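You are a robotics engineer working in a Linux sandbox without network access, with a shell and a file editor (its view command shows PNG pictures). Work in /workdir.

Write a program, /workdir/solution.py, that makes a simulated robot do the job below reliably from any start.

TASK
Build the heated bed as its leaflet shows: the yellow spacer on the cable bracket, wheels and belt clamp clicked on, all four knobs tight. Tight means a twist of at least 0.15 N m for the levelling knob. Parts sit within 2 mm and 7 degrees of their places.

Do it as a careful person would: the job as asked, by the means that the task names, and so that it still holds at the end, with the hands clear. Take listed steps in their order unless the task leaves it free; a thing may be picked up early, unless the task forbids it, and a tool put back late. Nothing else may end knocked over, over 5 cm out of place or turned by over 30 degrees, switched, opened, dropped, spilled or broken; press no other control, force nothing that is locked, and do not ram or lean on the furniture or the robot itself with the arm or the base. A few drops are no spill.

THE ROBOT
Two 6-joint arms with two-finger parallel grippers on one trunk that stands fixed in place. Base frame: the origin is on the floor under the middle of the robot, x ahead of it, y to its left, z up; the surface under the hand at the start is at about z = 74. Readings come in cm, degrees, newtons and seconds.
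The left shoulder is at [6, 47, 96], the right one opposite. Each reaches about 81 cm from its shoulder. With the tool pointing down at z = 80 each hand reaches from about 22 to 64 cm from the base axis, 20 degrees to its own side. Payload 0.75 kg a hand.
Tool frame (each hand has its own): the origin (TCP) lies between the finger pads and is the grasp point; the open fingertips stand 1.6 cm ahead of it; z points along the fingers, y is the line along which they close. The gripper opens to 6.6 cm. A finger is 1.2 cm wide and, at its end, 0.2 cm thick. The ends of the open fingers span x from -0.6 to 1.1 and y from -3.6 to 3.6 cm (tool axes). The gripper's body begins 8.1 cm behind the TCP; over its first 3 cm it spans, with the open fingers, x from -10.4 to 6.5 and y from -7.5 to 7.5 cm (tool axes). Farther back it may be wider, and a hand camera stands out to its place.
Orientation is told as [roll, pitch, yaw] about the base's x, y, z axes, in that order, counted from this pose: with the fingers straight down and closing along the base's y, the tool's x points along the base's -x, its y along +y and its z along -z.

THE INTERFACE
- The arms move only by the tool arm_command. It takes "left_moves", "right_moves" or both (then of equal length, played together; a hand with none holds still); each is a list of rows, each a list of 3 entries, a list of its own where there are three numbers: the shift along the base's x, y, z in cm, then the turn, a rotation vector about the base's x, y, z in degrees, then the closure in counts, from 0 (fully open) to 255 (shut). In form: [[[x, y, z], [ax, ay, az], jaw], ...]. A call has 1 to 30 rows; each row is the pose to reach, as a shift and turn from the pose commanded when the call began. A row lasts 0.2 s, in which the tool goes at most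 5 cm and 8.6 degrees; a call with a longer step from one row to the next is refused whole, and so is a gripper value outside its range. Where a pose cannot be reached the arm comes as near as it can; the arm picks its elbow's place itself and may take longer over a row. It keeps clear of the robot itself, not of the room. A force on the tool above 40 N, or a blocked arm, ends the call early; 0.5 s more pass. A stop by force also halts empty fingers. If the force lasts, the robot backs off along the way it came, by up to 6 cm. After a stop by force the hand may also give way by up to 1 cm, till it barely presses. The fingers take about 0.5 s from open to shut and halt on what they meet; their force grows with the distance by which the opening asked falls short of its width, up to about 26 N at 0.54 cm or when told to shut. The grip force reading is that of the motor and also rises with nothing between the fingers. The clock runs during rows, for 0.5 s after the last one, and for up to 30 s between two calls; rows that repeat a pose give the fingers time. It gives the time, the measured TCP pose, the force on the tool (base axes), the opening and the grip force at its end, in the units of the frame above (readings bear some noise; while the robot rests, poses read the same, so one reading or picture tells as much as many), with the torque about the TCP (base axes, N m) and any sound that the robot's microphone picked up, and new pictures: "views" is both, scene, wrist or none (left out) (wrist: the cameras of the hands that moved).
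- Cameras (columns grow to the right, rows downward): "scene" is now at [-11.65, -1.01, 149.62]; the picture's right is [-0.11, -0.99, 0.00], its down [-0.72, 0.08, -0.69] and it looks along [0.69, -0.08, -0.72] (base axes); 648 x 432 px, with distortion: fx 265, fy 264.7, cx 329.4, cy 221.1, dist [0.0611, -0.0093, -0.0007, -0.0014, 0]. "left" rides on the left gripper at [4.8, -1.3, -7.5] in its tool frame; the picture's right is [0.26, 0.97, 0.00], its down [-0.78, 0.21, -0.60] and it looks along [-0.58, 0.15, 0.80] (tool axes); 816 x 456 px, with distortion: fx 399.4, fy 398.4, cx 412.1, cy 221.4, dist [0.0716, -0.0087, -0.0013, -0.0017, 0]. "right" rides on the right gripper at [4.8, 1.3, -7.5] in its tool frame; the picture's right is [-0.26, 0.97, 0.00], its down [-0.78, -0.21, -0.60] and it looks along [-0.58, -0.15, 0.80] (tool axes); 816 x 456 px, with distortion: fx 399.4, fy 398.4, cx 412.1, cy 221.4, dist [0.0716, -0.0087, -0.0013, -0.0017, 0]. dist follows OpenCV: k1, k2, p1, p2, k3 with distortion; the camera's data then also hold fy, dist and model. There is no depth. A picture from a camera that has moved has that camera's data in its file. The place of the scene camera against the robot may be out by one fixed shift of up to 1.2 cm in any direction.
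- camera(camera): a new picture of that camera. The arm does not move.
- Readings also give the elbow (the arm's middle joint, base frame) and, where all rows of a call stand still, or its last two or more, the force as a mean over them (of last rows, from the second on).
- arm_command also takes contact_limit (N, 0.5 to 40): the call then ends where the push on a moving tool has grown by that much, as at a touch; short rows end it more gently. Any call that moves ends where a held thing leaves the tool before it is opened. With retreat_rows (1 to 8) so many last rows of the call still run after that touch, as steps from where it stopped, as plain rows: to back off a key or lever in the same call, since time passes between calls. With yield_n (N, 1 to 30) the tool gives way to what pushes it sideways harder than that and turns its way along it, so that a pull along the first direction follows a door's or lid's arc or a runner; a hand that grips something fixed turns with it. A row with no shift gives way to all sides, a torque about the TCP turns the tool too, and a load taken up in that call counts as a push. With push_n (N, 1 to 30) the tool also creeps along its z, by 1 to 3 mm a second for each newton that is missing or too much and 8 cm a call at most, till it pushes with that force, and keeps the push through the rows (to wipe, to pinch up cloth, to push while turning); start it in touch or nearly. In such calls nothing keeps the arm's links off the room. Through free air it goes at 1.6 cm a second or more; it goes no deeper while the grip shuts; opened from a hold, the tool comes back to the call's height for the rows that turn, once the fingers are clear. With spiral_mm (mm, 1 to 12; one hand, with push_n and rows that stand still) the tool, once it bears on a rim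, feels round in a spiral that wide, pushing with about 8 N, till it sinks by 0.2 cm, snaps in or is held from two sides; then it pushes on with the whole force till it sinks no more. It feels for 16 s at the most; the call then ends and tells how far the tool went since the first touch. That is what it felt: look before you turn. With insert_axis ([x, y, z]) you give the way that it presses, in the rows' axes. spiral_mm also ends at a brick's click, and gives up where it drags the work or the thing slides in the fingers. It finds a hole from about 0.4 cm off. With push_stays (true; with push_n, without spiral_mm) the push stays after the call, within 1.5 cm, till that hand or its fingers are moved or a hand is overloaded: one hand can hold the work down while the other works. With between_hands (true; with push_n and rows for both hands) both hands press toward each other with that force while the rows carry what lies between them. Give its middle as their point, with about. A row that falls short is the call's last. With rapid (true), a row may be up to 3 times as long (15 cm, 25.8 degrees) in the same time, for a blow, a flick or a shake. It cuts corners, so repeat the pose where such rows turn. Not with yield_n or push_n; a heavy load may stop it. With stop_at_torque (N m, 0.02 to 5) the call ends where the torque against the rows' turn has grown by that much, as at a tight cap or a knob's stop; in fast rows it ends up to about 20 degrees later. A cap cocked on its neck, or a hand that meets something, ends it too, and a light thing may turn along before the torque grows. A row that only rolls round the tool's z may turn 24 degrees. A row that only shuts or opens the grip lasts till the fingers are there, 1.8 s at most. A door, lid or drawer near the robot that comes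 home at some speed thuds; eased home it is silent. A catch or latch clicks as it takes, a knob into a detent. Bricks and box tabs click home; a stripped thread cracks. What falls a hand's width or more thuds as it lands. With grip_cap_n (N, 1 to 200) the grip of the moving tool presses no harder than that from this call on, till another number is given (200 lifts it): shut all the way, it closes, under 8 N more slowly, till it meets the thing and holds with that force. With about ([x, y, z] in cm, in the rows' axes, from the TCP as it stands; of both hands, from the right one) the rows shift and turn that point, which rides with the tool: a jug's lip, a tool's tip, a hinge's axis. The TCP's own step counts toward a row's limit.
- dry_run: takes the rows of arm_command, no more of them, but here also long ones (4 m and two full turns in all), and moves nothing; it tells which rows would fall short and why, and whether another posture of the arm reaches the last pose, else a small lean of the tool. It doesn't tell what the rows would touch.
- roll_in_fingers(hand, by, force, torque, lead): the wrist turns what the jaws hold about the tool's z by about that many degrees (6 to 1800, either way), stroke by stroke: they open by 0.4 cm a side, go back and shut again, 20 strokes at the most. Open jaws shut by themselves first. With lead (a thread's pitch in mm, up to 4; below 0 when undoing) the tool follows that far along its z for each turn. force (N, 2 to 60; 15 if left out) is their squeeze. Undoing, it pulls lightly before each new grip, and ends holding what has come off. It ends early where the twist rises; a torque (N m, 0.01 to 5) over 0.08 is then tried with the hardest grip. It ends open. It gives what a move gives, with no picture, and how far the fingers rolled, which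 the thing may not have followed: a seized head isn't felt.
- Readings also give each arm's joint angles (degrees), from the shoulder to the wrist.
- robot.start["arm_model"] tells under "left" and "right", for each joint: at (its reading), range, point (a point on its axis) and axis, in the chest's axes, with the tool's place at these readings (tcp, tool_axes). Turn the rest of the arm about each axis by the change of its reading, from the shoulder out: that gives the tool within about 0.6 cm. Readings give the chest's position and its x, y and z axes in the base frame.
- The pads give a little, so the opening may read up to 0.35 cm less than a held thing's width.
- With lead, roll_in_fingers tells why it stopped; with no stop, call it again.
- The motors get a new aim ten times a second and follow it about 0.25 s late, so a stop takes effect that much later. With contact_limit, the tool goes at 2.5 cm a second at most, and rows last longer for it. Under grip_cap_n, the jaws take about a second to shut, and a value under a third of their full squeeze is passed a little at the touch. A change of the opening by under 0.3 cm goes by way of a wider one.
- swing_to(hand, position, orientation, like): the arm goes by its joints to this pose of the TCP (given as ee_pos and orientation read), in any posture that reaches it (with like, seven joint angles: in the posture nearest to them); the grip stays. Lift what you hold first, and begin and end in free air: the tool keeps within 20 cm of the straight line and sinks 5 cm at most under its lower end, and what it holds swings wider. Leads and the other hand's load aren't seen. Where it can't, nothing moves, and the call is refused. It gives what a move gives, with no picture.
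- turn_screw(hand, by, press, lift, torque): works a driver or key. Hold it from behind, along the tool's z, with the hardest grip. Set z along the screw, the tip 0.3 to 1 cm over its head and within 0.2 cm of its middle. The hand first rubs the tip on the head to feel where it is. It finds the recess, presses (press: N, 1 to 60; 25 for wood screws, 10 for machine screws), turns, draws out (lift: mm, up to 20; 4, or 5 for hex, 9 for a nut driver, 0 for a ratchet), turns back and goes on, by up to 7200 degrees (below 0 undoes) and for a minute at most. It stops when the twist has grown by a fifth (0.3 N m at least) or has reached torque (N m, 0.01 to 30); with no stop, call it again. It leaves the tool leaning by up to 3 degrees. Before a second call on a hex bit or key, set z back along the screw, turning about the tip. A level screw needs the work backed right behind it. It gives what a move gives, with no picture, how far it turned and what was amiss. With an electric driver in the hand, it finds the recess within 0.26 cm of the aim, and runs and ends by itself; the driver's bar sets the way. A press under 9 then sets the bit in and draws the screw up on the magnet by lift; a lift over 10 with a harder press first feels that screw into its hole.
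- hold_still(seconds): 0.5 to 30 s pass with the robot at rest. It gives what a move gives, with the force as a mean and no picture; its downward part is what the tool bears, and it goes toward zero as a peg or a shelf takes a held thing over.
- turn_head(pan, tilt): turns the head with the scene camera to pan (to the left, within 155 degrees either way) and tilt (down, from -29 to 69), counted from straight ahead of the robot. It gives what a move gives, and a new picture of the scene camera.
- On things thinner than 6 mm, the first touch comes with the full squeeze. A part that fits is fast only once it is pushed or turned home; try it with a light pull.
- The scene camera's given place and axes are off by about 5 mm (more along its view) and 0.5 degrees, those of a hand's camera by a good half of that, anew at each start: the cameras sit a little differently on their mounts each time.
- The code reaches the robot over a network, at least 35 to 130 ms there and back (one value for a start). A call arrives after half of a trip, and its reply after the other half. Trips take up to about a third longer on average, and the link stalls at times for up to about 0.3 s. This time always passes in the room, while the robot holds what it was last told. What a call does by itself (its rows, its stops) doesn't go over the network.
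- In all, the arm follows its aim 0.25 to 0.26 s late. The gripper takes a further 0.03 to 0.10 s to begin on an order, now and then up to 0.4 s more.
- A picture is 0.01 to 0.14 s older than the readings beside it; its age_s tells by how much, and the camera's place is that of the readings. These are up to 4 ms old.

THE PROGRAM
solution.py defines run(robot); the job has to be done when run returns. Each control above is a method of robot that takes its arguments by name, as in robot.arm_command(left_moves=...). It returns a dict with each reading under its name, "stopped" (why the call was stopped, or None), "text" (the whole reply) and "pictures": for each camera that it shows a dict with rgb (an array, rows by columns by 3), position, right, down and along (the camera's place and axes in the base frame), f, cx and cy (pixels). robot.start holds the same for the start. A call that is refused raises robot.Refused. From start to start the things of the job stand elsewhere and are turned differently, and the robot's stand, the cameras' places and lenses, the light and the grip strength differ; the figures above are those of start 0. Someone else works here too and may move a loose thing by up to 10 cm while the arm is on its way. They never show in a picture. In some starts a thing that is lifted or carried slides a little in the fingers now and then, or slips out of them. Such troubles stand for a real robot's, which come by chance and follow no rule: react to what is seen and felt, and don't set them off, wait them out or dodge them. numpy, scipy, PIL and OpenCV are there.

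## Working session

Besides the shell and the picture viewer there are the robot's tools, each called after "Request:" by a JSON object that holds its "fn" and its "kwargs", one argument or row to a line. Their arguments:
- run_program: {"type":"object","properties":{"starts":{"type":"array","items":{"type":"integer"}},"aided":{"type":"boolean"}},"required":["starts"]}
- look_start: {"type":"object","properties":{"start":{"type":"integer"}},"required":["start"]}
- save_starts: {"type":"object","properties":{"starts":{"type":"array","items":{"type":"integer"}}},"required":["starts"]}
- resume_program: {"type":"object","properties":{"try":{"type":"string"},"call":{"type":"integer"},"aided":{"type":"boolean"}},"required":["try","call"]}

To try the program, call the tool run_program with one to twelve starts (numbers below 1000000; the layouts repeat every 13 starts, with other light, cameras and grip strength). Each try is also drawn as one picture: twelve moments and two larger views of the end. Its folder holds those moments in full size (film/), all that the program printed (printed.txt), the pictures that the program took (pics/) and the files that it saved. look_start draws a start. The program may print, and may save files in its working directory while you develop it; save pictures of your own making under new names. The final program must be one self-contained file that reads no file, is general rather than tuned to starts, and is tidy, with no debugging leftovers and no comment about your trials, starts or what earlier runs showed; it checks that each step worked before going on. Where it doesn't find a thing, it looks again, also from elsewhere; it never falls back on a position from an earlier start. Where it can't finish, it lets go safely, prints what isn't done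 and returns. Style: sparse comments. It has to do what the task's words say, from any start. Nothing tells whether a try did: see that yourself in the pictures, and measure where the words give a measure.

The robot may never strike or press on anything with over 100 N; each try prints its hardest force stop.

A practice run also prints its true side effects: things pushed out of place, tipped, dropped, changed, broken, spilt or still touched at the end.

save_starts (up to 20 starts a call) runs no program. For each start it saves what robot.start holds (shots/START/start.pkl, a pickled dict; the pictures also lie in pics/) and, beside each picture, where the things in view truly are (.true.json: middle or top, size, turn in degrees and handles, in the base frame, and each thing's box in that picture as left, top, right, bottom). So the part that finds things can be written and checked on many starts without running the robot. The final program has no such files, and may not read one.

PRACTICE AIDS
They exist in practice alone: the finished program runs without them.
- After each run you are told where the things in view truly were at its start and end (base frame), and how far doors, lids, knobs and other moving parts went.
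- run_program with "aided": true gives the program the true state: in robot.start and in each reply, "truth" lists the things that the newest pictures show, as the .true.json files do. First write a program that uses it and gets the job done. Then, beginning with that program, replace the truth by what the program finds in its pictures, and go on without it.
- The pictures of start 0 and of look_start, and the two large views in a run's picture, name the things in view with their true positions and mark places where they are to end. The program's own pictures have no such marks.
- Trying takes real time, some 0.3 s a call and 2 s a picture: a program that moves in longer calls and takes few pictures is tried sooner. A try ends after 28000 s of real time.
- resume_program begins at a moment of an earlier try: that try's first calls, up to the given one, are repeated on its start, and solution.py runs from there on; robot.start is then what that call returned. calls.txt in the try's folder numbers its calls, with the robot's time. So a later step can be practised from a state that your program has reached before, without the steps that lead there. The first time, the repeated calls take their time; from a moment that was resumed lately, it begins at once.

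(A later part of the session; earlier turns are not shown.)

```bash
cd /workdir; cat src/s8_job.py
```

```text
# ---------------------------------------------------------------- looking

class Surveyor:
    """Knows where the things are."""

    POSTURES = ((0, 0, 32), (0, -18, 24), (0, 20, 22), (-75, 0, 28), (-150, 15, 24), (75, 0, 28), (150, 15, 24),
                (110, 5, 30), (35, -10, 28), (-35, 10, 26), (-110, 5, 30))
    TOURS = ((0, [(26, 4), (58, 6), (62, 24), (46, 30), (29, 27)]),
             (0, [(28, 38), (46, 40), (62, 36), (56, 16), (42, 10), (28, 14)]),
             (70, [(26, 8), (28, 30), (44, 32), (62, 28), (60, 8), (44, 8)]))

    def __init__(self, robot):
        self.link = Link(robot)
        self.arms = Arm(self.link, "left"), Arm(self.link, "right")
        self.steps = leaflet_steps()
        self.seats = [seat for step in self.steps for seat in step]
        self.bed = self.chart = self.active = self.head = None
        self.loose, self.handled, self.lost = [], set(), True
        self.setbacks, self.chance = 0, np.random.default_rng(0)

    def things(self, *left_out):
        waiting = [seat.part for seat in self.seats if seat.part and not seat.fast]
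        return [thing for thing in [self.bed, *self.loose, *waiting] if thing not in left_out]

    def screens(self, thing):
        return [(other.shape, other.T, 0.1) for other in self.things(thing)
                if self.bed in (other, thing) or norm(other.middle - thing.middle) < other.kind.radius + 9]

    def room(self, *left_out):
        return Room(np.maximum(relief(self.things(*left_out)), self.chart.heights))

    def nearer(self, point):
        return self.arms[int(point[1] < 0)]

    def park(self, arm):
        T = arm.posed(np.array([27.0, -52.0 * arm.side, 96.0]))
        if norm((arm.tool - T)[:3, 3]) > 5:
            arm.travel(T)

    def use(self, arm):
        if self.active not in (None, arm):
            self.park(self.active)
        self.active = arm

    def overview(self):
        for arm in sorted(self.arms, key=lambda arm: arm is not self.active):
            self.park(arm)
        self.active = None
        return View(self.link.call("turn_head", pan=0, tilt=50)["pictures"]["scene"], self.head)

    def view_from(self, arm, point, distance=32, roll=0, lean=-20):
        T = arm.viewing(point, distance, roll, lean)
        if T is None or T[2, 3] < CRUISE or Room(self.chart.heights).space(apply(T, gripper_points(0, OPEN))) < 3:
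            return None
        self.use(arm)
        arm.travel(T)
        return arm.look()

    # ------------------------------------------------------------ following things

    def refit(self, view, thing, radius, angle, tilt=0.4, rise=0.1):
        """The thing's pose in the view, given that it is within about the radius and the angle of where it was."""
        others, T = self.screens(thing), thing.T
        distance = norm(view.eye - T[:3, 3]) if thing.kind else view.eye[2] - T[2, 3]
        blur = float(np.clip(round(radius * 40 / distance), 1.5, 4))
        middle = pose(thing.kind.middle if thing.kind else (0, 0, 0))
        step = min(8.0, 3 * blur * distance / 400 / np.radians(norm(np.vstack(thing.shape.corners), axis=1).max()))
        turns = sorted(np.arange(-int(angle / step), int(angle / step) + 1) * step, key=abs)
        starts = [T @ middle @ flat(0, 0, 0, a) @ inv(middle) for a in turns]
        prior = belief([radius, radius, rise], [tilt, tilt, max(angle, 0.3)])
        return search(view, thing.shape, starts, grid(radius, max(radius / 20, 0.04)), blur, prior, None, others)

    def sight_bed(self, view, radius, angle):
        """The bed's pose as this view has it, with the view's own small errors, or None."""
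        for radius, angle in ((radius, angle), (2.5, 8)):
            found = self.refit(view, self.bed, radius, angle, tilt=0.25)
            say('  bed', difference(found.T, self.bed.T), round(found.match, 2), found.count)
            if found.match >= 0.4 and found.count >= 15:
                return found.T
        return None

    def track_bed(self, view, radius, angle):
        T = self.sight_bed(view, radius, angle)
        if T is None:
            raise Trouble("the plate is not where it was seen")
        self.bed.T = levelled(T, TABLE)
        return T

    def track(self, view, thing, radius, angle):
        """Updates where a loose thing lies. Returns how much higher it seems, which is the arm's own error."""
        level, angle = thing.T[2, 3], min(angle, thing.kind.period / 2)
        if thing.kind is CARRIAGE:
            found = self.refit(view, thing, radius, angle, tilt=3, rise=0.5)
        else:
            T = self.refit(view, thing, radius, angle, tilt=0.5, rise=0.02).T
            found = fit(view, thing.shape, T, belief([0.3, 0.3, 0.2], [0.5, 0.5, 2]), None, (2, 1.5, 1.5),
                        self.screens(thing))
        say('  track', thing.kind.name, difference(found.T, thing.T), round(found.match, 2), found.count)
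        if found.match < 0.5 or found.count < 25:
            raise Trouble(f"the {thing.kind.name} is not where it was seen")
        yaw = yaw_of(found.T if thing.kind.period else thing.T)
        thing.T = found.T if thing.kind is CARRIAGE else flat(*found.T[:2, 3], level, yaw)
        return found.T[2, 3] - thing.T[2, 3]

    def track_load(self, arm, view, radius):
        """Updates how the load sits in the fingers, where it may have slid down; returns whether it was seen."""
        thing, tool = arm.load, arm.tool
        if not arm.holding:
            raise Trouble(f"the {thing.kind.name} has slipped out")
        view.screens = [(shape, T, -0.03) for shape, T, _ in view.screens]
        lever = np.eye(6)
        lever[:3, 3:] = np.radians(np.cross(np.eye(3), (tool @ arm.held)[:3, :3] @ arm.pinch.point).T)
        turns = [1, 2, 5 if thing.kind is KNOB else 1.5]
        prior, fits = lever.T @ belief([0.3, 0.15, 0.06], turns, tool[:3, :3]) @ lever, []
        for slide in (0, -0.2, 0.2, 0.4, 0.7):
            start, mean = (shifted(tool @ held, -slide * UP) for held in (arm.held, arm.first_held))
            found = search(view, thing.shape, [start], grid(radius, 0.04, tool[:3, :2].T), 1.5, prior, mean)
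            for T in (found.T, start):
                sharp = fit(view, thing.shape, T, prior, mean, (1.5, 1.5))
                fits.append(((sharp.match - 0.05 * bool(slide)) * (found.match >= 0.4), slide, sharp.T))
        view.screens = [(shape, T, arm.doubt) for shape, T, _ in view.screens]
        score, slide, T = max(fits, key=lambda item: item[0])
        say('  load', difference(inv(tool) @ T, arm.held), round(score, 2), slide, [round(f[0], 2) for f in fits])
        if score > 0:
            arm.held, thing.T = inv(tool) @ T, T
            arm.first_held = arm.held if slide else arm.first_held
        return score > 0

    # ------------------------------------------------------------ finding things

    def calibrate(self):
        """Finds the plate, and learns the errors of both arms from how their cameras see it."""
        scene = self.overview()
        found = plate_in_scene(scene)
        T = by_connector(scene, found.T) if found.count else None
        if T is None:
            raise Trouble("the plate was not found")
        self.bed, sights = Thing(None, levelled(T, TABLE), PLATE), []
        self.chart = Chart(scene, self.bed)
        for arm in self.arms:
            count, arm.doubt = 0, 0.5
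            for roll, lean, distance in self.POSTURES:
                view = self.view_from(arm, self.bed.T[:3, 3], distance, roll, lean) if count < 7 else None
                if view is None:
                    continue
                found = fit_plate(view, arm.tool, self.bed.T, (9, 4, 3, 2)[min(count, 3)])
                if found.match >= 0.42:
                    sights.append(sight_of(arm, view, found))
                    self.bed.T, errors = solve_calibration(self.arms, sights, self.bed.T)
                    count += 1
                say(' calib', arm.name, roll, lean, round(found.match, 2), found.count)
            say(' calibration', count, arm.calibration, errors.round(1) if count else '')
            if count < 5 or np.sum(errors > 5) > 1:
                raise Trouble(f"the {self.active.name} hand's views of the plate disagree")
            arm.doubt = 0.12
        found = fit(scene, PLATE, self.bed.T, belief([3, 3, 0.01], [0.01, 0.01, 3]), spans=(6, 5, 4, 4))
        self.head = self.bed.T @ inv(found.T) @ scene.camera

    def find_bed(self):
        scene = self.overview()
        found = plate_in_scene(scene)
        if not found.count:
            raise Trouble("the plate was not found")
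        before = self.bed.T
        T = flat(*found.T[:2, 3], TABLE, yaw_of(before) + wrap(yaw_of(found.T) - yaw_of(before), 90))
        if norm(difference(T, before) / [1, 1, 1, 3, 3, 3]) > 1.5:
            turned = by_connector(scene, T)
            self.bed.T = T if turned is None else turned
        self.chart = Chart(scene, self.bed)
        arm = next(arm for arm in (self.nearer(T[:3, 3]), *self.arms) if not arm.load)
        view = self.view_from(arm, self.bed.T[:3, 3], 28)
        if view is None:
            raise Trouble("the plate is out of the hands' sight")
        self.track_bed(view, 1.5, 4)

    def find_carriage(self, view):
        """Looks closely at what may be the carriage in the view; returns whether it was."""
        for T in carriage_guesses(view, self.chart.table):
            close = self.view_from(self.nearer(T[:3, 3]), T[:3, 3], 30)
            starts = [pose(view.cast(view.project(T[:3, 3]), TABLE + z), T[:3, :3] @ rot_z(yaw))
                      for z in (1.0, 2.8) for yaw in (0, 90) if close]
            fits = [self.refit(close, Thing(CARRIAGE, start), 3.0, 8, 6, 1) for start in starts]
            say(' carriage?', T[:3, 3], [(round(f.match, 2), f.count) for f in fits])
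            found = max(fits, key=lambda found: found.match * (found.count > 120), default=Fit(T))
            if found.match > 0.5 and found.count > 120:
                self.loose.append(Thing(CARRIAGE, found.T))
                self.chart.explain(self.things())
                return True
        return False

    def fit_toppled(self, view, kind, pixel, floor, others):
        """The best fit of a part that lies fallen over on the floor at this pixel, and that part."""
        starts = []
        for tilt, spin in FALLEN[kind]:
            R = rot_y(tilt) @ rot_z(spin)
            middle = view.cast(pixel, floor - ((kind.corners - kind.middle) @ R[2]).min())
            yaws = range(0, 360 if tilt < 180 else kind.period, 15)
            starts += [pose(middle, rot_z(yaw) @ R) @ pose(-kind.middle) for yaw in yaws]
        swept = sweep(view.tinted(kind.shape), kind.shape, starts, grid(0.8, 0.1), 2.0, others)[:10]
        fits = [search(view, kind.shape, [T], grid(0.2, 0.05), 1.5, belief([1, 1, 0.15], 6), None, others)
                for _, T in swept]
        found = max(fits, key=lambda found: found.match * (found.count >= 35), default=Fit(starts[0]))
        tilt, spin = np.degrees(np.arccos(found.T[2, 2])), heading(found.T[2, :2] * [-1, 1])
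        lying = Toppled(kind, tilt, spin) if tilt < 172 else Toppled(kind, 180, 0)
        return found, Thing(lying, levelled(found.T @ inv(lying.attitude), floor))

    def sightings(self, view, kind):
        """The parts of this kind that the view shows on the table or on the bed, each with how well it matches."""
        floors = np.maximum(cv2.medianBlur(relief([self.bed]), 5), TABLE)
        for pixel, size in patches(view, kind):
            for z in TABLE + np.array([DECK + CARRIAGE_TOP, PLATE_TOP, 0]):
                middle = view.cast(pixel, z + kind.middle[2])
                if on_map(floors, middle) > z - 0.1 and (z < TABLE + 1 or self.steps[2][0].fast):
                    break
            thing = Thing(kind, pose(middle - kind.middle))
            expected = cv2.contourArea(cv2.convexHull(np.float32(view.project(apply(thing.T, kind.corners)))))
            if norm(middle - view.eye) > 55 or not on_map(self.chart.area, middle) or not 0.25 < size / expected < 2:
                continue
            others, found = self.screens(thing), self.refit(view, thing, 1.0, kind.period / 2)
            guesses = [(found, Thing(kind, levelled(found.T, z)))]
            in_full_view = view.shows(middle, others)[0] and view.shows(apply(thing.T, kind.corners)).mean() > 0.9
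            if kind in self.handled and kind in FALLEN and in_full_view:
                guesses.append(self.fit_toppled(view, kind, pixel, z, others))
            for found, thing in guesses:
                share = colour_share(view, thing, others) if kind.shape.colour else 1
                match = found.match - 0.12 * bool(on_map(self.chart.heights, middle)) - 0.05 * (thing.kind is not kind)
                if found.count >= 35 and match * min(1, share / 0.8) > 0.55:
                    yield match, thing

    def survey(self):
        """Finds all the loose parts anew, from more sides as long as some are missing."""
        first = self.nearer(np.mean([thing.middle for thing in self.loose], axis=0)) if self.loose else self.arms[0]
        self.loose, seen = [], []
        wanted = {kind: sum(seat.kind is kind and not seat.part for seat in self.seats) for kind in KINDS}
        self.chart.explain(self.things())
        no_carriage = wanted.pop(CARRIAGE) and not self.find_carriage(self.chart.view)

        def best(kind, least):
            chosen = []
            for match, thing in sorted(seen, key=lambda item: -item[0]):
                apart = all(norm(thing.middle - other.middle) > max(1.4, kind.radius) for other in chosen)
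                if thing.kind.upright is kind and match > least and apart:
                    chosen.append(thing)
            return chosen[:wanted[kind]]

        stops = [(arm, (x, -y * arm.side, TABLE), roll) for roll, points in self.TOURS
                 for arm in sorted(self.arms, key=lambda arm: arm is not first) for x, y in points]
        for k, (arm, point, roll) in enumerate(stops):
            missing = [kind for kind in wanted if len(best(kind, 0.67 if k < 10 else 0.6)) < wanted[kind]]
            view = self.view_from(arm, point, roll=roll) if missing or no_carriage else None
            if view and no_carriage:
                no_carriage = not self.find_carriage(view)
            for kind in missing if view else []:
                seen += self.sightings(view, kind)
        self.loose += [thing for kind in wanted for thing in best(kind, 0)]
        self.chart.explain(self.things())
        say('SURVEY', ' '.join(f'{t.kind.name[:3]}{t.middle[:2].round(1)}' for t in self.loose), 'missing', [k.name for k in missing])


# ---------------------------------------------------------------- handling

class Handler(Surveyor):
    """Takes things from place to place."""

    # Offsets from a peg, outward and sideways; the tool tends outward as it comes down.
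    AIMS = [*[(-0.06, 0)] * 3, (-0.16, 0), (0.04, 0), (-0.06, 0.11), (-0.06, -0.11), *circle((-0.06, 0), 0.2, 7)]
< truncated lines 269-275 >
... points[-600:, 2].min() > TABLE + 1 else 0
        q = arm.solve(tool)
        strain = np.interp(stretch(arm.side, tool), (57, 58.2, 60), (0, 3, 30))
        return (3 - space) ** 2 * 5 + abs(q[5]) / 25 + abs(q[3]) / 10 + strain if space else None

    def grips(self, thing, leans, room, any_way=False):
        """The possible ways to take the thing, cheapest first: with its first pinch and squarely, or in any way."""
        grips, pinches = [], thing.kind.pinches
        skews = (0, 12, -12, 24, -24, 36, -36) if any_way and len(pinches) > 1 else (0,)
        for pinch, skew in itertools.product(pinches if any_way else pinches[:1], skews):
            points = gripper_points(pinch.width, pinch.opening(skew))
            for arm, lean, facing in itertools.product(self.arms, leans, pinch.headings):
                grip = Grip(arm, thing, pinch, facing, lean, skew)
                cost = self.rate(arm, grip.tool, points, room)
                if cost is not None:
                    grip.cost += cost + self.setbacks * self.chance.uniform(0, 10)
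                    grips.append(grip)
        return sorted(grips, key=lambda grip: grip.cost)

    def ends(self, arm, pinch, hold, places, room, slack=0.0):
        """The first of the places, given as (cost, place), that suit this hold; the best comes first."""
        points = gripper_points(pinch.width, pinch.width + 1.1)
        rated = ((cost, self.rate(arm, place @ hold, points, room, slack), place) for cost, place in places
                 if stretch(arm.side, place @ hold) < REACH + 1)
        fitting = itertools.islice(((a + b, place) for a, b, place in rated if b is not None), 80)
        return sorted(fitting, key=lambda item: item[0])

    def places_at(self, seat):
        return [(0, self.bed.T @ T) for T in seat.turns()]

    def cleared(self, arm, tool):
        if min(tool[0, 3], apply(tool, (0, 0, -10))[0] + 3) > 36:
            return True
        self.use(arm)
        return arm.allowed(tool)

    def direct(self, thing, seat, room):
        """The grips that bring the thing to the seat, cheapest first."""
        grips, ends = [], {}
        for grip in self.grips(thing, range(-seat.kind.lean, seat.kind.lean + 1, 5), room):
            key = (grip.arm, grip.lean) if seat.kind.period <= 30 else grip
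            if key not in ends:
                ends[key] = self.ends(grip.arm, grip.pinch, grip.hold, self.places_at(seat), room)
            if ends[key]:
                grip.cost += ends[key][0][0]
                grips.append(grip)
        return sorted(grips, key=lambda grip: grip.cost)

    def free_places(self, thing, keep_out, bound_for=None):
        """Where the thing could be set down, best first, as (cost, place).

        Bound for one of some arms, given with a cost each, it has to come within its reach and may stand on the plate.
        """
        heights, kind = relief(self.things(thing)), thing.kind
        floors = [(0.0, 0, self.chart.bare * (heights == 0))]
        if kind is CARRIAGE:
            floors.append((REST_TOP, 6, self.chart.low * (heights == 0)))
        elif bound_for:
            plate = grown(footprint(self.bed), 1.0 * (kind is KNOB))
            floors.append((PLATE_TOP, 15 if kind is WHEEL else 3, plate * (heights < TABLE + PLATE_TOP + 0.01)))
        middle = kind.middle * [1, 1, 0]
        outline = map_points(0)[footprint(Thing(kind, pose((40, 0, 1) - middle))) > 0] - (40, 0, 0)
        outline, places = outline[np.linspace(0, len(outline) - 1, 150).astype(int)], []
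        for level, extra, floor in floors:
            depth, every = depth_in(floor * (keep_out == 0)), 3 if level == PLATE_TOP else 6
            spots = map_points(TABLE + level)[::every, ::every][depth[::every, ::every] > 1.2]
            reach = [(norm((spots - shoulder(arm.side))[:, :2], axis=1), cost)
                     for arm, cost in (bound_for or dict.fromkeys(self.arms, 0)).items()]
            costs = np.min([cost + np.maximum(far - 54, 0) + 1e3 * (far > 58.5) for far, cost in reach], axis=0)
            costs += extra + np.maximum(30 - spots[:, 0], 0) + 0.15 * norm(spots - thing.middle, axis=1)
            usable = (costs < 1e3) & (spots[:, 0] > 25.5)
            spots, costs = spots[usable], costs[usable]
            for yaw in range(0, 360, 30 if kind is KNOB else 15):
                clear = on_map(depth, spots[:, None] + outline @ rot_z(yaw).T).min(axis=1)
                rated = costs + 4 * np.maximum(3 - clear, 0)
                places += [(rated[k], spots[k], yaw) for k in np.flatnonzero(clear > 0.7)]
        places.sort(key=lambda item: item[0])
        return [(cost, flat(*spot, yaw) @ pose(-middle)) for cost, spot, yaw in places[:8000]]

    def move_aside(self, things, keep_out=0, seat=None):
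        """Takes one of the things to a free place, from which it can get to the seat if one is given.

        Returns whether there was a way.
        """
        plans, bound_for = [], None
        if seat:
            there = Thing(seat.kind, self.bed.T @ seat.T)
            bound_for = {grip.arm: grip.cost for grip in self.direct(there, seat, self.room())[::-1]}
        for thing in things:
            room, places, tried = self.room(thing), self.free_places(thing, keep_out, bound_for), []
            for grip in self.grips(thing, range(0, 26 if thing.kind is CARRIAGE else 51, 5), room, any_way=True)[:150]:
                key = grip.arm, grip.pinch, grip.lean
                if key not in tried and len(tried) < 6 and self.cleared(grip.arm, grip.tool):
                    tried.append(key)
                    ends = self.ends(grip.arm, grip.pinch, grip.hold, places, room)
                    plans += [(grip.cost + cost, grip, place, room) for cost, place in ends[:40:2]]
        checked = []
        for cost, grip, place, room in sorted(plans, key=lambda plan: plan[0])[:60]:
            onward = [onward.cost for onward in self.direct(Thing(seat.kind, place), seat, room)] if seat else [0]
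            if onward and self.cleared(grip.arm, place @ grip.hold):
                checked.append((cost + onward[0], grip, place))
            if len(checked) == (6 if seat else 1):
                break
        if checked:
            cost, grip, place = min(checked, key=lambda plan: plan[0])
            say('ASIDE', grip.thing.kind.name, grip.arm.name, 'lean', grip.lean, 'skew', grip.skew, 'w', grip.pinch.width, grip.thing.middle, '->', place[:3, 3], round(cost), 't', self.link.reply['t'])
            self.pick(grip)
            self.put(grip.arm, place)
        return bool(checked)

    def righting(self, thing, tilt, room):
        """The grips with which a toppled thing can be set down at this tilt, each with the hold that it then has."""
        goal, body = Toppled(thing.kind.upright, tilt, thing.kind.spin), gripper_points(0, 0)[-600:]
        change = goal.attitude @ inv(thing.kind.attitude)
        ways = [(grip, change @ grip.hold) for grip in self.grips(thing, range(-50, 56, 5), room)]
        return goal, [(grip, hold) for grip, hold in ways if apply(hold, body)[:, 2].min() > 1.0]

    def stand_up(self, thing):
        """Sets a toppled part on its foot, or else on its side at a place from which that can be done."""
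        cluttered = np.float32(TABLE + REST_TOP + 0.5) * (self.chart.table > self.chart.bare)
        room = Room(np.maximum.reduce([relief(self.things(thing)), self.chart.heights, cluttered]))
        for tilt in (0, 12, 90):
            goal, ways = self.righting(thing, tilt, room)
            ways = list(itertools.islice((way for way in ways if self.cleared(way[0].arm, way[0].tool)), 8))
            places = self.free_places(Thing(goal, thing.T), 0)[::7] if ways else []
            plans = [(grip.cost + cost, grip, hold, place) for grip, hold in ways
                     for cost, place in self.ends(grip.arm, grip.pinch, hold, places, room)[:40:2]]
            for _, grip, hold, place in sorted(plans, key=lambda plan: plan[0]):
                if (tilt < 90 or self.righting(Thing(goal, place), 12, room)[1]) and self.cleared(grip.arm, place @ hold):
                    say('STAND', thing.kind.name, grip.arm.name, 'lean', grip.lean, 'tilt', tilt, thing.middle, '->', place[:3, 3], round(_), 't', self.link.reply['t'])
                    self.pick(grip)
                    grip.arm.held = grip.arm.first_held = grip.arm.held @ grip.hold @ inv(hold)
                    thing.kind, thing.shape, grip.arm.pinch = goal, goal.shape, goal.pinches[0]
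                    self.lost = True
                    return self.put(grip.arm, place)
        raise Trouble(f"the {thing.kind.name} has fallen over and cannot be stood up")

    def set_down(self, arm):
        thing = arm.load
        for _, place in self.ends(arm, arm.pinch, inv(arm.held), self.free_places(thing, 0), self.room(thing)):
            if self.cleared(arm, place @ inv(arm.held)):
                return self.put(arm, place)
        raise Trouble(f"there is no room for the {thing.kind.name}")

    # ------------------------------------------------------------ taking and leaving

    @staticmethod
    def backed_off(tool, distance):
        back = tool @ pose((0, 0, -distance))
        return shifted(back, max(0.0, 0.9 * distance - (back - tool)[2, 3]) * UP)

    def close_on(self, grip):
        arm, pinch = grip.arm, grip.pinch
        arm.set_jaw(pinch.opening(grip.skew))
        tip = np.array([pinch.pad, 0, FINGERTIP])
        arm.settle(grip.tool, tip, [0.2, 0.2, 0.15, 2, 2, 2])
        arm.grip(0)
        say('  gripped', arm.width, 'tips', apply(arm.tool, tip) - apply(grip.thing.T, pinch.point))
        if not max(-0.45, -pinch.width / 2) < arm.width + 0.12 - pinch.width < 0.45 + abs(grip.skew) / 25:
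            raise Trouble(f"the fingers missed the {grip.thing.kind.name}")

    def take(self, grip):
        arm, thing = grip.arm, grip.thing
        self.handled.add(thing.kind)
        self.use(arm)
        arm.set_jaw(OPEN)
        for distance, radius in ((9.0, 2.0), (4.5, 1.2))[thing.kind is not CARRIAGE:]:
            arm.travel(self.backed_off(grip.tool, distance))
            higher = self.track(arm.look(), thing, radius, 15)
        thing.T = shifted(thing.T, np.clip(higher, -0.12, 0.35) * UP)
        self.close_on(grip)

    def pick(self, grip):
        arm = grip.arm
        self.take(grip)
        held = inv(arm.tool) @ grip.tool @ inv(grip.hold)
        arm.held = arm.first_held = shifted(held, -apply(held, grip.pinch.point) * [0, 1, 0])
        arm.load, arm.pinch = grip.thing, grip.pinch
        arm.lift(3.0)

    def release(self, arm):
        """Lets go, and looks at the place from above."""
        kind, tool = arm.load.kind, arm.tool
        arm.load.T, arm.load = tool @ arm.held, None
        arm.grip(min(OPEN, arm.width + 1.1))
        arm.lift(kind.height + 0.6)
        arm.set_jaw(OPEN)
        arm.move(self.backed_off(tool, 4.5))
        return arm.look()

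    def put(self, arm, place):
        thing, tool = arm.load, place @ inv(arm.held)
        arm.travel(shifted(tool, 3.5 * UP))
        self.track_load(arm, arm.look(), 0.5)
        tool = place @ inv(arm.held)
        arm.settle(shifted(tool, 0.35 * UP), arm.held[:3, 3], [0.3, 0.3, 0.15, 2, 2, 6], tries=3)
        self.lower(arm, place if place[2, 3] < TABLE + 1 else shifted(place, -REST_TOP * UP), 0.7, 0.15)
        view = self.release(arm)
        thing.T = levelled(thing.T, place[2, 3])
        if thing.kind is not CARRIAGE and thing.kind is thing.kind.upright:
            self.track(view, thing, 1.2, 20)

    @staticmethod
    def lower(arm, place, most, step):
        """Lets the load down, by the most at a time, till it has got to the place or bears lightly on something."""
        gap = (arm.tool @ arm.held - place)[2, 3]
        for _ in range(5):
            depth = min(max(gap, 0) + 0.3, most)
            arm.push(-depth * UP, step)
            before, gap = gap, (arm.tool @ arm.held - place)[2, 3]
            say('  lowered', difference(arm.tool @ arm.held, place), arm.read('force'))
            if gap < 0.1 or before - gap < 0.3 * depth or arm.read("force")[2] > 13:
                break

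    def watch(self, arm, slide, radius, angle):
        """Looks at the load and the bed. Returns the bed's pose, and whether the hand could stay where it was."""
        view = arm.look()
        if not self.track_load(arm, view, slide) and not self.track_load(arm, view, 1.2):
            raise Trouble(f"the {arm.load.kind.name} has shifted in the fingers")
        seen = len(edges_in(view, self.bed.shape, self.bed.T, self.screens(self.bed))[0]) >= 50
        if not seen:
            here = arm.tool
            arm.travel(shifted(here, 9.0 * unit(here[:3, 0] * [1, 1, 0]) + max(0.0, CRUISE - here[2, 3]) * UP))
            view = arm.look()
        return self.track_bed(view, radius, angle), seen

    def mate(self, arm, seat):
        """Brings the load over its peg and down until it has entered; returns its place."""
        thing, kind = arm.load, seat.kind
        ends = self.ends(arm, arm.pinch, inv(arm.held), self.places_at(seat), self.room(thing), 0.5)
        place = next((place for _, place in ends if self.cleared(arm, place @ inv(arm.held))), None)
        if place is None:
            raise Trouble(f"{seat.name} cannot be reached with this grip")
        home = inv(self.bed.T) @ place

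        def tool_at(bed, height):
            return shifted(bed @ home, height * UP) @ inv(arm.held)

        def sunk():
            return seat.entry - (arm.tool @ arm.held - bed @ home)[2, 3]

        arm.travel(tool_at(self.bed.T, seat.entry + 3.5))
        bed, stayed = self.watch(arm, 0.5, 0.8, 3)
        tolerance = [0.07, 0.07, 0.2, 2.5, 2.5, {CARRIAGE: 0.3, BRACKET: 1.0, CLAMP: 1.5}.get(kind, 6.0)]
        trim = aimed = None
        outward = rot_z(heading(place[:3, 3] - shoulder(arm.side)))
        for attempt, offset in enumerate(self.AIMS):
            hover = shifted(tool_at(bed, seat.entry + 0.45), outward @ (*offset, 0))
            if not stayed:
                arm.move(shifted(hover, 3.0 * UP))
            landed = stayed and attempt > 0
            trim = trim + arm.solve(aimed) - arm.solve(hover) if landed else trim
            trim, aimed = arm.settle(hover, arm.held[:3, 3], tolerance, trim=trim, landed=landed), hover
            if attempt or not stayed:
                arm.land(hover, trim, 0, sink=1.05, rise=2.45)
                if 0.08 < sunk() <= 0.3:
                    arm.push(-0.4 * UP, 0.2)
                say('  peck', attempt, difference(arm.tool @ arm.held, bed @ home), arm.read('force'), 'IN' if sunk() > 0.3 else 'BLOCKED')
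                if sunk() > 0.3:
                    return bed @ home
                arm.unload()
                arm.land(hover, trim, 0)
            bed, stayed = self.watch(arm, 0.15, *((0.4, 1.5) if attempt or not stayed else (0.15, 0.5)))
        raise Trouble(f"{seat.name} would not go on")
```

```bash
cd /workdir; cat src/s9_job.py; cat dev/v6.py
```

```text
# ---------------------------------------------------------------- the job

class Job(Handler):
    EASY_REACH, FULL_REACH = 57.2, 58.4
    STROKE_END, TIP_CLEARANCE, TIGHT = 150.0, 0.75, 0.27

    # ------------------------------------------------------------ bringing the plate within reach

    def stretches(self, poses):
        """How far from a shoulder the work still to do lies, for plates at these rows of x, y and yaw."""
        needs = [(complex(*seat.T[:2, 3]), self.arms, 0) for seat in self.steps[-1] if not seat.fast]
        needs += [(0, [self.nearer(thing.middle)], 0.6) for thing in self.loose if thing.kind is CARRIAGE]
        middles, turns = poses[:, :2] @ [1, 1j], np.exp(1j * np.radians(poses[:, 2]))
        shoulders = {arm: complex(*shoulder(arm.side)[:2]) for arm in self.arms}
        return np.array([np.min([abs(middles + point * turns - shoulders[arm]) for arm in arms], axis=0) - allowance
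                         for point, arms, allowance in needs])

    def bed_in_reach(self):
        return self.stretches(np.array([[*self.bed.T[:2, 3], yaw_of(self.bed.T)]])).max() < self.FULL_REACH

    def plan_pull(self):
        """The best pull on a screw, as (grip, shift, the area swept, the parts in the way)."""
        shifts, pulls, plans = grid(10, 0.5)[:, :2], [], []
        for seat in self.steps[-1]:
            if not seat.part:
                ends = trailed(self.bed.T, seat.T[:2, 3], shifts)
                far = self.stretches(ends)
                strain = np.maximum(far - self.EASY_REACH, 0) + 15 * np.maximum(far - self.FULL_REACH + 0.5, 0)
                cost = strain.sum(axis=0) + 0.15 * norm(shifts, axis=1) + 0.05 * np.abs(ends[:, 2] - yaw_of(self.bed.T))
                pulls += [(cost[k] + max(0, 37 - ends[k, 0]), seat, shifts[k]) for k in np.argsort(cost)[:250]
                          if norm(shifts[k]) > 0.9]
        slab, room = Shape(), self.room(self.bed)
        slab.solid(PLATE.corners[0])
        allowed = grown(self.chart.maybe_bare, 0.4) | grown(footprint(self.bed), 0.6)
        parts = {thing: grown(footprint(thing), 0.6) for thing in self.loose}
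        grips = {seat: self.grips(Thing(SCREW, self.bed.T @ flat(*seat.T[:2, 3], 0)), (0, 10, 20), room)
                 for seat in self.steps[-1]}
        for cost, seat, shift in sorted(pulls, key=lambda pull: pull[0]):
            if plans and cost > min(plan[0] for plan in plans):
                break
            stages = trailed(self.bed.T, seat.T[:2, 3], np.outer([0.33, 0.66, 1], shift))
            swept = footprint(*[Thing(None, flat(x, y, TABLE, yaw), slab) for x, y, yaw in stages])
            grip = next((grip for grip in grips[seat]
                         if grip.arm.reaches(shifted(grip.tool, (*shift, 0)), REACH - 1)), None)
            if grip and np.sum(swept > allowed) < 20:
                in_way = [thing for thing, area in parts.items() if np.any(area & swept)]
                plans.append((cost + 0.1 * grip.cost + 2.5 * len(in_way), grip, shift, swept, in_way))
        if not plans:
            raise Trouble("the plate cannot be brought within reach")
        return min(plans, key=lambda plan: plan[0])[1:]

    def pull_bed(self):
        grip, shift, swept, in_way = self.plan_pull()
        say('PULL', grip.arm.name, grip.lean, grip.thing.T[:2, 3], shift, [t.kind.name for t in in_way], 'bed', self.bed.T[:2, 3], round(yaw_of(self.bed.T), 1), 't', self.link.reply['t'])
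        if in_way:
            if not self.move_aside(in_way[:1], grown(swept, 3.0)) and not self.move_aside(in_way[:1], swept):
                raise Trouble(f"the {in_way[0].kind.name} is in the plate's way")
            self.lost = in_way[0].kind is CARRIAGE
            return
        arm, screw = grip.arm, inv(self.bed.T) @ grip.thing.T
        self.use(arm)
        arm.set_jaw(OPEN)
        arm.travel(self.backed_off(grip.tool, 6.0))
        self.track_bed(arm.look(), 0.8, 3)
        grip.thing.T = self.bed.T @ screw
        self.close_on(grip)
        start = arm.tool
        target = shifted(start, (*shift, 0))
        arm.move(target, step=0.7, free=False)
        for _ in range(2):
            short = (target - arm.tool)[:3, 3] * [1, 1, 0]
            say('  short', short, arm.read('force'))
            if 0.4 < norm(short) < 3:
                arm.push(short, 0.4)
        x, y, yaw = trailed(self.bed.T, screw[:2, 3], (arm.tool - start)[None, :2, 3])[0]
        self.bed.T = flat(x, y, TABLE, yaw)
        arm.move(arm.tool, free=False)
        arm.grip(OPEN)
        arm.lift(3.0)
        view = self.view_from(arm, self.bed.T[:3, 3], 26)
        self.track_bed(view or arm.look(), 2.5, 10)

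    # ------------------------------------------------------------ mounting

    def inspect(self, seat, view):
        """How high the seat's part stands over its place in the view; it has to be on its peg.

        Where the view shows too little of the plate, the part has to be where the plate was last seen.
        """
        thing, knob = seat.part, seat.kind is KNOB
        yaw = yaw_of(inv(self.bed.T) @ thing.T)
        if seat.kind.period > 30:
            yaw -= wrap(yaw, seat.kind.period)
        for bed in [T for T in (self.sight_bed(view, 0.8, 5), self.bed.T) if T is not None]:
            self.bed.T, place = levelled(bed, TABLE), bed @ seat.T @ flat(0, 0, 0, yaw)
            thing.T = shifted(place, max(0.0, 0.45 - seat.turned / 5000) * knob * UP)
            found = self.refit(view, thing, 0.4, 15 if knob else 3, 1, 0.3)
            off = difference(found.T, place)
            say(' SEAT', seat.name, off, round(found.match, 2), found.count, 't', self.link.reply['t'])
            if found.match >= 0.4 and norm(off[:2]) < 0.45 and abs(off[5]) < 5 + 20 * knob and off[2] < 0.75:
                thing.T = self.bed.T @ seat.T @ flat(0, 0, max(off[2], 0), yaw + off[5])
                return off[2]
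        seat.part = None
        raise Trouble(f"{seat.name} does not sit in its place")

    def fasten(self, seat):
        """From now on the seat's part counts with the bed."""
        yaw = yaw_of(inv(self.bed.T) @ seat.part.T)
        if seat.kind in (CARRIAGE, CLAMP):
            yaw -= wrap(yaw, 180)
        seat.fast, seat.yaw, self.setbacks = True, yaw, 0
        self.bed.shape = assembly(self.seats)

    def click(self, arm, seat, place, snaps):
        """Presses the load until it snaps home."""
        self.lower(arm, place, 2.0, 0.4)
        touch = joints(arm.side, arm.aim)
        for force in (5, 10, 15):
            if self.link.snaps == snaps:
                arm.press(touch, force)
                say('  pressed', force, difference(arm.tool @ arm.held, place), self.link.snaps - snaps)
        if self.link.snaps == snaps:
            raise Trouble(f"{seat.name} would not click")
        arm.send([touch])

    def hand_over(self, arm, seat):
        self.loose.remove(arm.load)
        seat.part, seat.turned = arm.load, 0.0
        seat.part.T = arm.tool @ arm.held

    def mount(self, grip, seat):
        arm = grip.arm
        say('MOUNT', seat.name, arm.name, 'lean', grip.lean, grip.thing.middle, round(grip.cost), 't', self.link.reply['t'])
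        self.pick(grip)
        snaps = self.link.snaps
        if seat.kind in (WHEEL, CLAMP):
            try:
                self.click(arm, seat, self.mate(arm, seat), snaps)
            finally:
                if self.link.snaps > snaps:
                    self.hand_over(arm, seat)
                    self.fasten(seat)
            self.track_bed(self.release(arm), 0.8, 5)
        elif seat.kind is KNOB:
            self.mate(arm, seat)
            self.hand_over(arm, seat)
            arm.load = None
            self.stroke(arm, seat, 90)
            arm.grip(OPEN)
            arm.steady()
            self.tighten(arm, seat)
        else:
            self.lower(arm, self.mate(arm, seat), 2.0, 0.4)
            self.hand_over(arm, seat)
            if self.inspect(seat, self.release(arm)) > (0.3 if seat.kind.period else 0.65):
                seat.part = None
                raise Trouble(f"{seat.name} has not gone all the way down")
            self.fasten(seat)

    # ------------------------------------------------------------ tightening

    def stroke(self, arm, seat, angle):
        """Turns the knob by the angle, or till it is tight, which it tells."""
        if seat.turned > 1800 and self.nip_up(arm, seat):
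            return True
        end = min(self.STROKE_END, arm.side * arm.motors()[5] + angle)
        while (left := end - arm.side * arm.motors()[5]) > 5:
            step, most = (20, 300) if seat.turned < 1350 else (10, 100) if seat.turned < 1800 else (3, 36)
            before = arm.motors()[5]
            stopped = arm.roll(min(left, most), step, stop_at_torque=0.09)
            seat.turned += arm.side * (arm.motors()[5] - before)
            say('  turned', round(seat.turned), stopped, 'Tz', arm.read('wrist_torque')[2], 'tips', apply(arm.tool, (0, 0, FINGERTIP)) - (self.bed.T @ seat.T)[:3, 3], arm.width)
            if not stopped and (seat.turned < 1200 or seat.twist(arm) < 0.11):
                seat.idle_twists.append(abs(arm.read("wrist_torque")[2]))
            elif self.nip_up(arm, seat):
                return True
        return False

    def nip_up(self, arm, seat):
        """Turns on in small steps while the knob resists; returns whether it has taken the full twist."""
        twists = [0.0]
        while arm.side * arm.motors()[5] < 163 and (len(twists) < 4 or max(twists[-3:]) > 0.08):
            arm.roll(2.5 if twists[-1] < self.TIGHT else 1.2, 2.5)
            twists.append(seat.twist(arm))
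            if min(twists[-2:]) >= (self.TIGHT if len(twists) < 22 else 0.21):
                say('   twist', np.array(twists), 'idle', round(np.median(seat.idle_twists), 2))
                arm.roll(-2, 2)
                return True
        say('   twist', np.array(twists), 'idle', round(np.median(seat.idle_twists), 2), 'not yet')
        return False

    def tighten(self, arm, seat):
        """Screws down the knob that is on its screw, with open fingers over it or around it."""
        trim, landed, tips, stalls = None, None, np.array([0, 0, FINGERTIP]), 0
        for _ in range(14):
            arm.roll(-self.STROKE_END - arm.side * arm.motors()[5], 23)
            if landed is not None:
                arm.creep += 0.7 * np.clip(arm.motors() - landed, -0.8, 0.8)
                say('  creep', arm.motors() - landed, arm.creep[1:3])
                landed = None
            self.inspect(seat, arm.look())
            q = arm.solve(arm.posed((self.bed.T @ seat.T)[:3, 3] + (self.TIP_CLEARANCE + FINGERTIP) * UP))
            q[5] = -self.STROKE_END * arm.side
            T = arm.tool_at(q)
            if arm.correction(T, tips, np.array([0.25, 0.25, 0.3, 2.5, 2.5, 10]))[0] > 1:
                trim = arm.settle(T, tips, [0.17, 0.17, 0.22, 2, 2, 10], trim=trim)
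                landed = arm.motors()
                arm.steady()
            arm.grip(0)
            if abs(arm.width + 0.12 - KNOB.pinches[0].width) > 0.45:
                raise Trouble(f"the fingers missed {seat.name}")
            tight = self.stroke(arm, seat, 360)
            arm.grip(OPEN)
            if tight:
                arm.lift(3.0)
                landed, stalls = None, stalls + 1
                if self.inspect(seat, arm.look()) < (0.38 if seat.turned > 1500 or stalls > 2 else 0.28):
                    return self.fasten(seat)
        raise Trouble(f"{seat.name} does not take to its thread")

    def resume_tightening(self, seat):
        point = (self.bed.T @ seat.T)[:3, 3]
        arm = min(self.arms, key=lambda arm: norm(point - shoulder(arm.side)))
        self.use(arm)
        arm.set_jaw(OPEN)
        arm.travel(arm.posed(point + 6.0 * UP))
        self.tighten(arm, seat)

    # ------------------------------------------------------------ the order of work

    def uncover(self, covered):
        carriage = [thing for thing in self.loose if thing.kind is CARRIAGE]
        if not self.move_aside(carriage, grown(footprint(*covered), 3.0) if covered else footprint(*carriage)):
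            raise Trouble("the carriage may lie on a part, and there is no room for it")
        self.lost = True

    def clear_round(self, things):
        for thing in things:
            near = [other for other in self.loose if other is not thing
                    and norm(other.middle - thing.middle) < other.kind.radius + 8]
            if self.move_aside(near, grown(footprint(thing), 8.0)):
                return True
        return False

    def fill(self, seat):
        """Mounts a part in the seat, or makes one move that has to come before that."""
        self.handled.add(seat.kind)
        things = [thing for thing in self.loose if thing.kind is seat.kind]
        carriage = footprint(*[thing for thing in self.loose if thing.kind is CARRIAGE and seat.kind is not CARRIAGE])
        free = [thing for thing in things if not np.any(footprint(thing) & carriage)]
        grips = [grip for thing in free for grip in self.direct(thing, seat, self.room(thing))]
        for grip in sorted(grips, key=lambda grip: grip.cost)[:40]:
            if self.cleared(grip.arm, grip.tool):
                return self.mount(grip, seat)
        if not free and carriage.any():
            return self.uncover(things)
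        if not (self.move_aside(free, seat=seat) or self.clear_round(free)):
            raise Trouble(f"the {seat.kind.name} cannot be taken" if free else f"no {seat.kind.name} was found")

    def advance(self):
        """Does the next thing that the leaflet asks for; of a step's seats, the farthest comes first."""
        seats = next([seat for seat in step if not seat.fast] for step in self.steps if not all(s.fast for s in step))
        begun = [seat for seat in seats if seat.part]
        toppled = [thing for thing in self.loose if thing.kind is not thing.kind.upright]
        if begun:
            self.resume_tightening(begun[0])
        elif toppled:
            self.stand_up(toppled[0])
        elif not self.bed_in_reach():
            self.pull_bed()
        else:
            self.fill(max(seats, key=lambda seat: shoulder_distance((self.bed.T @ seat.T)[:3, 3])))

    def free_hand(self, arm):
        """Gets the hand up and away from the work; it keeps what it holds firmly."""
        if not (arm.holding and arm.load in self.loose):
            arm.load = None
            arm.grip(min(OPEN, arm.width + 1.5))
        if arm.tool[2, 3] < CRUISE:
            arm.lift(CRUISE - arm.tool[2, 3])
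        if not arm.load:
            arm.set_jaw(OPEN)

    def take_stock(self):
        if self.active:
            self.free_hand(self.active)
        if self.head is None:
            self.calibrate()
            self.chart = Chart(self.overview(), self.bed)
        else:
            self.find_bed()
        for arm in self.arms:
            if arm.load:
                self.chart.explain(self.things(arm.load))
                self.use(arm)
                self.set_down(arm)
                self.chart = Chart(self.overview(), self.bed)
        for seat in self.seats:
            if not seat.fast and seat.kind is not KNOB:
                seat.part = None
            elif not seat.fast and seat.part:
                seat.part.T = self.bed.T @ seat.T
        self.survey()
        for seat, thing in itertools.product(self.steps[-1], self.loose.copy()):
            if thing.kind is KNOB and not seat.part and norm((thing.T - self.bed.T @ seat.T)[:3, 3]) < 0.8:
                self.loose.remove(thing)
                seat.part = thing

    def work(self):
        """Goes on until every seat is done or nothing helps any more; returns whether they are done."""
        for _ in range(120):
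            if all(seat.fast for seat in self.seats):
                return True
            if self.setbacks > 7:
                break
            try:
                if self.lost:
                    self.take_stock()
                    self.lost = False
                self.advance()
            except Trouble as trouble:
                print(f"Trouble: {trouble}")
                say('TROUBLE', trouble, 't', self.link.reply['t'])
                self.lost, self.setbacks = True, self.setbacks + 1
        return False

    def build(self):
        """Tightening one knob may ease the others, so at the end each is tried once more."""
        for seat in self.steps[-1]:
            if not self.work():
                return
            say('AGAIN', seat.name)
            seat.fast, seat.part.T = False, self.bed.T @ seat.T @ flat(0, 0, 0, seat.yaw)
            self.bed.shape = assembly(self.seats)
        self.work()

    def finish(self):
        """Puts down what a hand still holds and takes both hands away."""
        for arm in sorted(self.arms, key=lambda arm: arm is not self.active):
            try:
                self.free_hand(arm)
                if arm.load:
                    self.set_down(arm)
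                self.park(arm)
            except Trouble as trouble:
                print(f"Trouble: {trouble}")


def run(robot):
    job = Job(robot)
    try:
        job.build()
    finally:
        job.finish()
    missing = [seat.name for seat in job.seats if not seat.fast]
    print("Not done: " + ", ".join(missing) if missing else "The bed is built.")
from replay import *
import importlib
run='031_start65'
job=Job(Fake(run,70));job.calibrate();job.chart=Chart(job.overview(),job.bed)
for s in job.seats[:-1]: s.fast=True;s.part=Thing(s.kind,s.T)
job.bed.shape=assembly(job.seats);job.handled={KNOB}
P=[d for d in pics_of(run) if 752<d['i']<830 and d['cam']!='scene']
job.bed.T=flat(36.2,4.4,74,-93);job.track_bed(lview(P[0]),1.5,4);print(job.bed.T[:2,3],yaw_of(job.bed.T))
ims=[]
for d in P:
    v=lview(d);t0=time.time()
    for m,t in job.sightings(v,KNOB):
        print(d['i'],round(m,2),t.middle.round(2),round(yaw_of(t.T)),'tilt',round(np.degrees(np.arccos(t.kind.attitude[2,2]))) if t.kind is not KNOB else 'upright',round(time.time()-t0,1))
        ims.append(draw(v,[(t.shape,t.T)],3,110,others=job.screens(t),label=str(d['i'])))
sheet(ims[:12],4)
t=max((x for d in P[:2] for x in job.sightings(lview(d),KNOB)),key=lambda x:x[0])[1]
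job.loose=[t];job.chart=Chart(View(picture([d for d in pics_of(run) if d['i']==752][0]),job.head),job.bed);job.chart.explain(job.things())
job.cleared=lambda a,b:True
class Done(Exception): pass
def pick(grip): raise Done
job.pick=pick
def say(*a): print(*a)
t0=time.time()
try: job.stand_up(t)
except Done: print(time.time()-t0)
```

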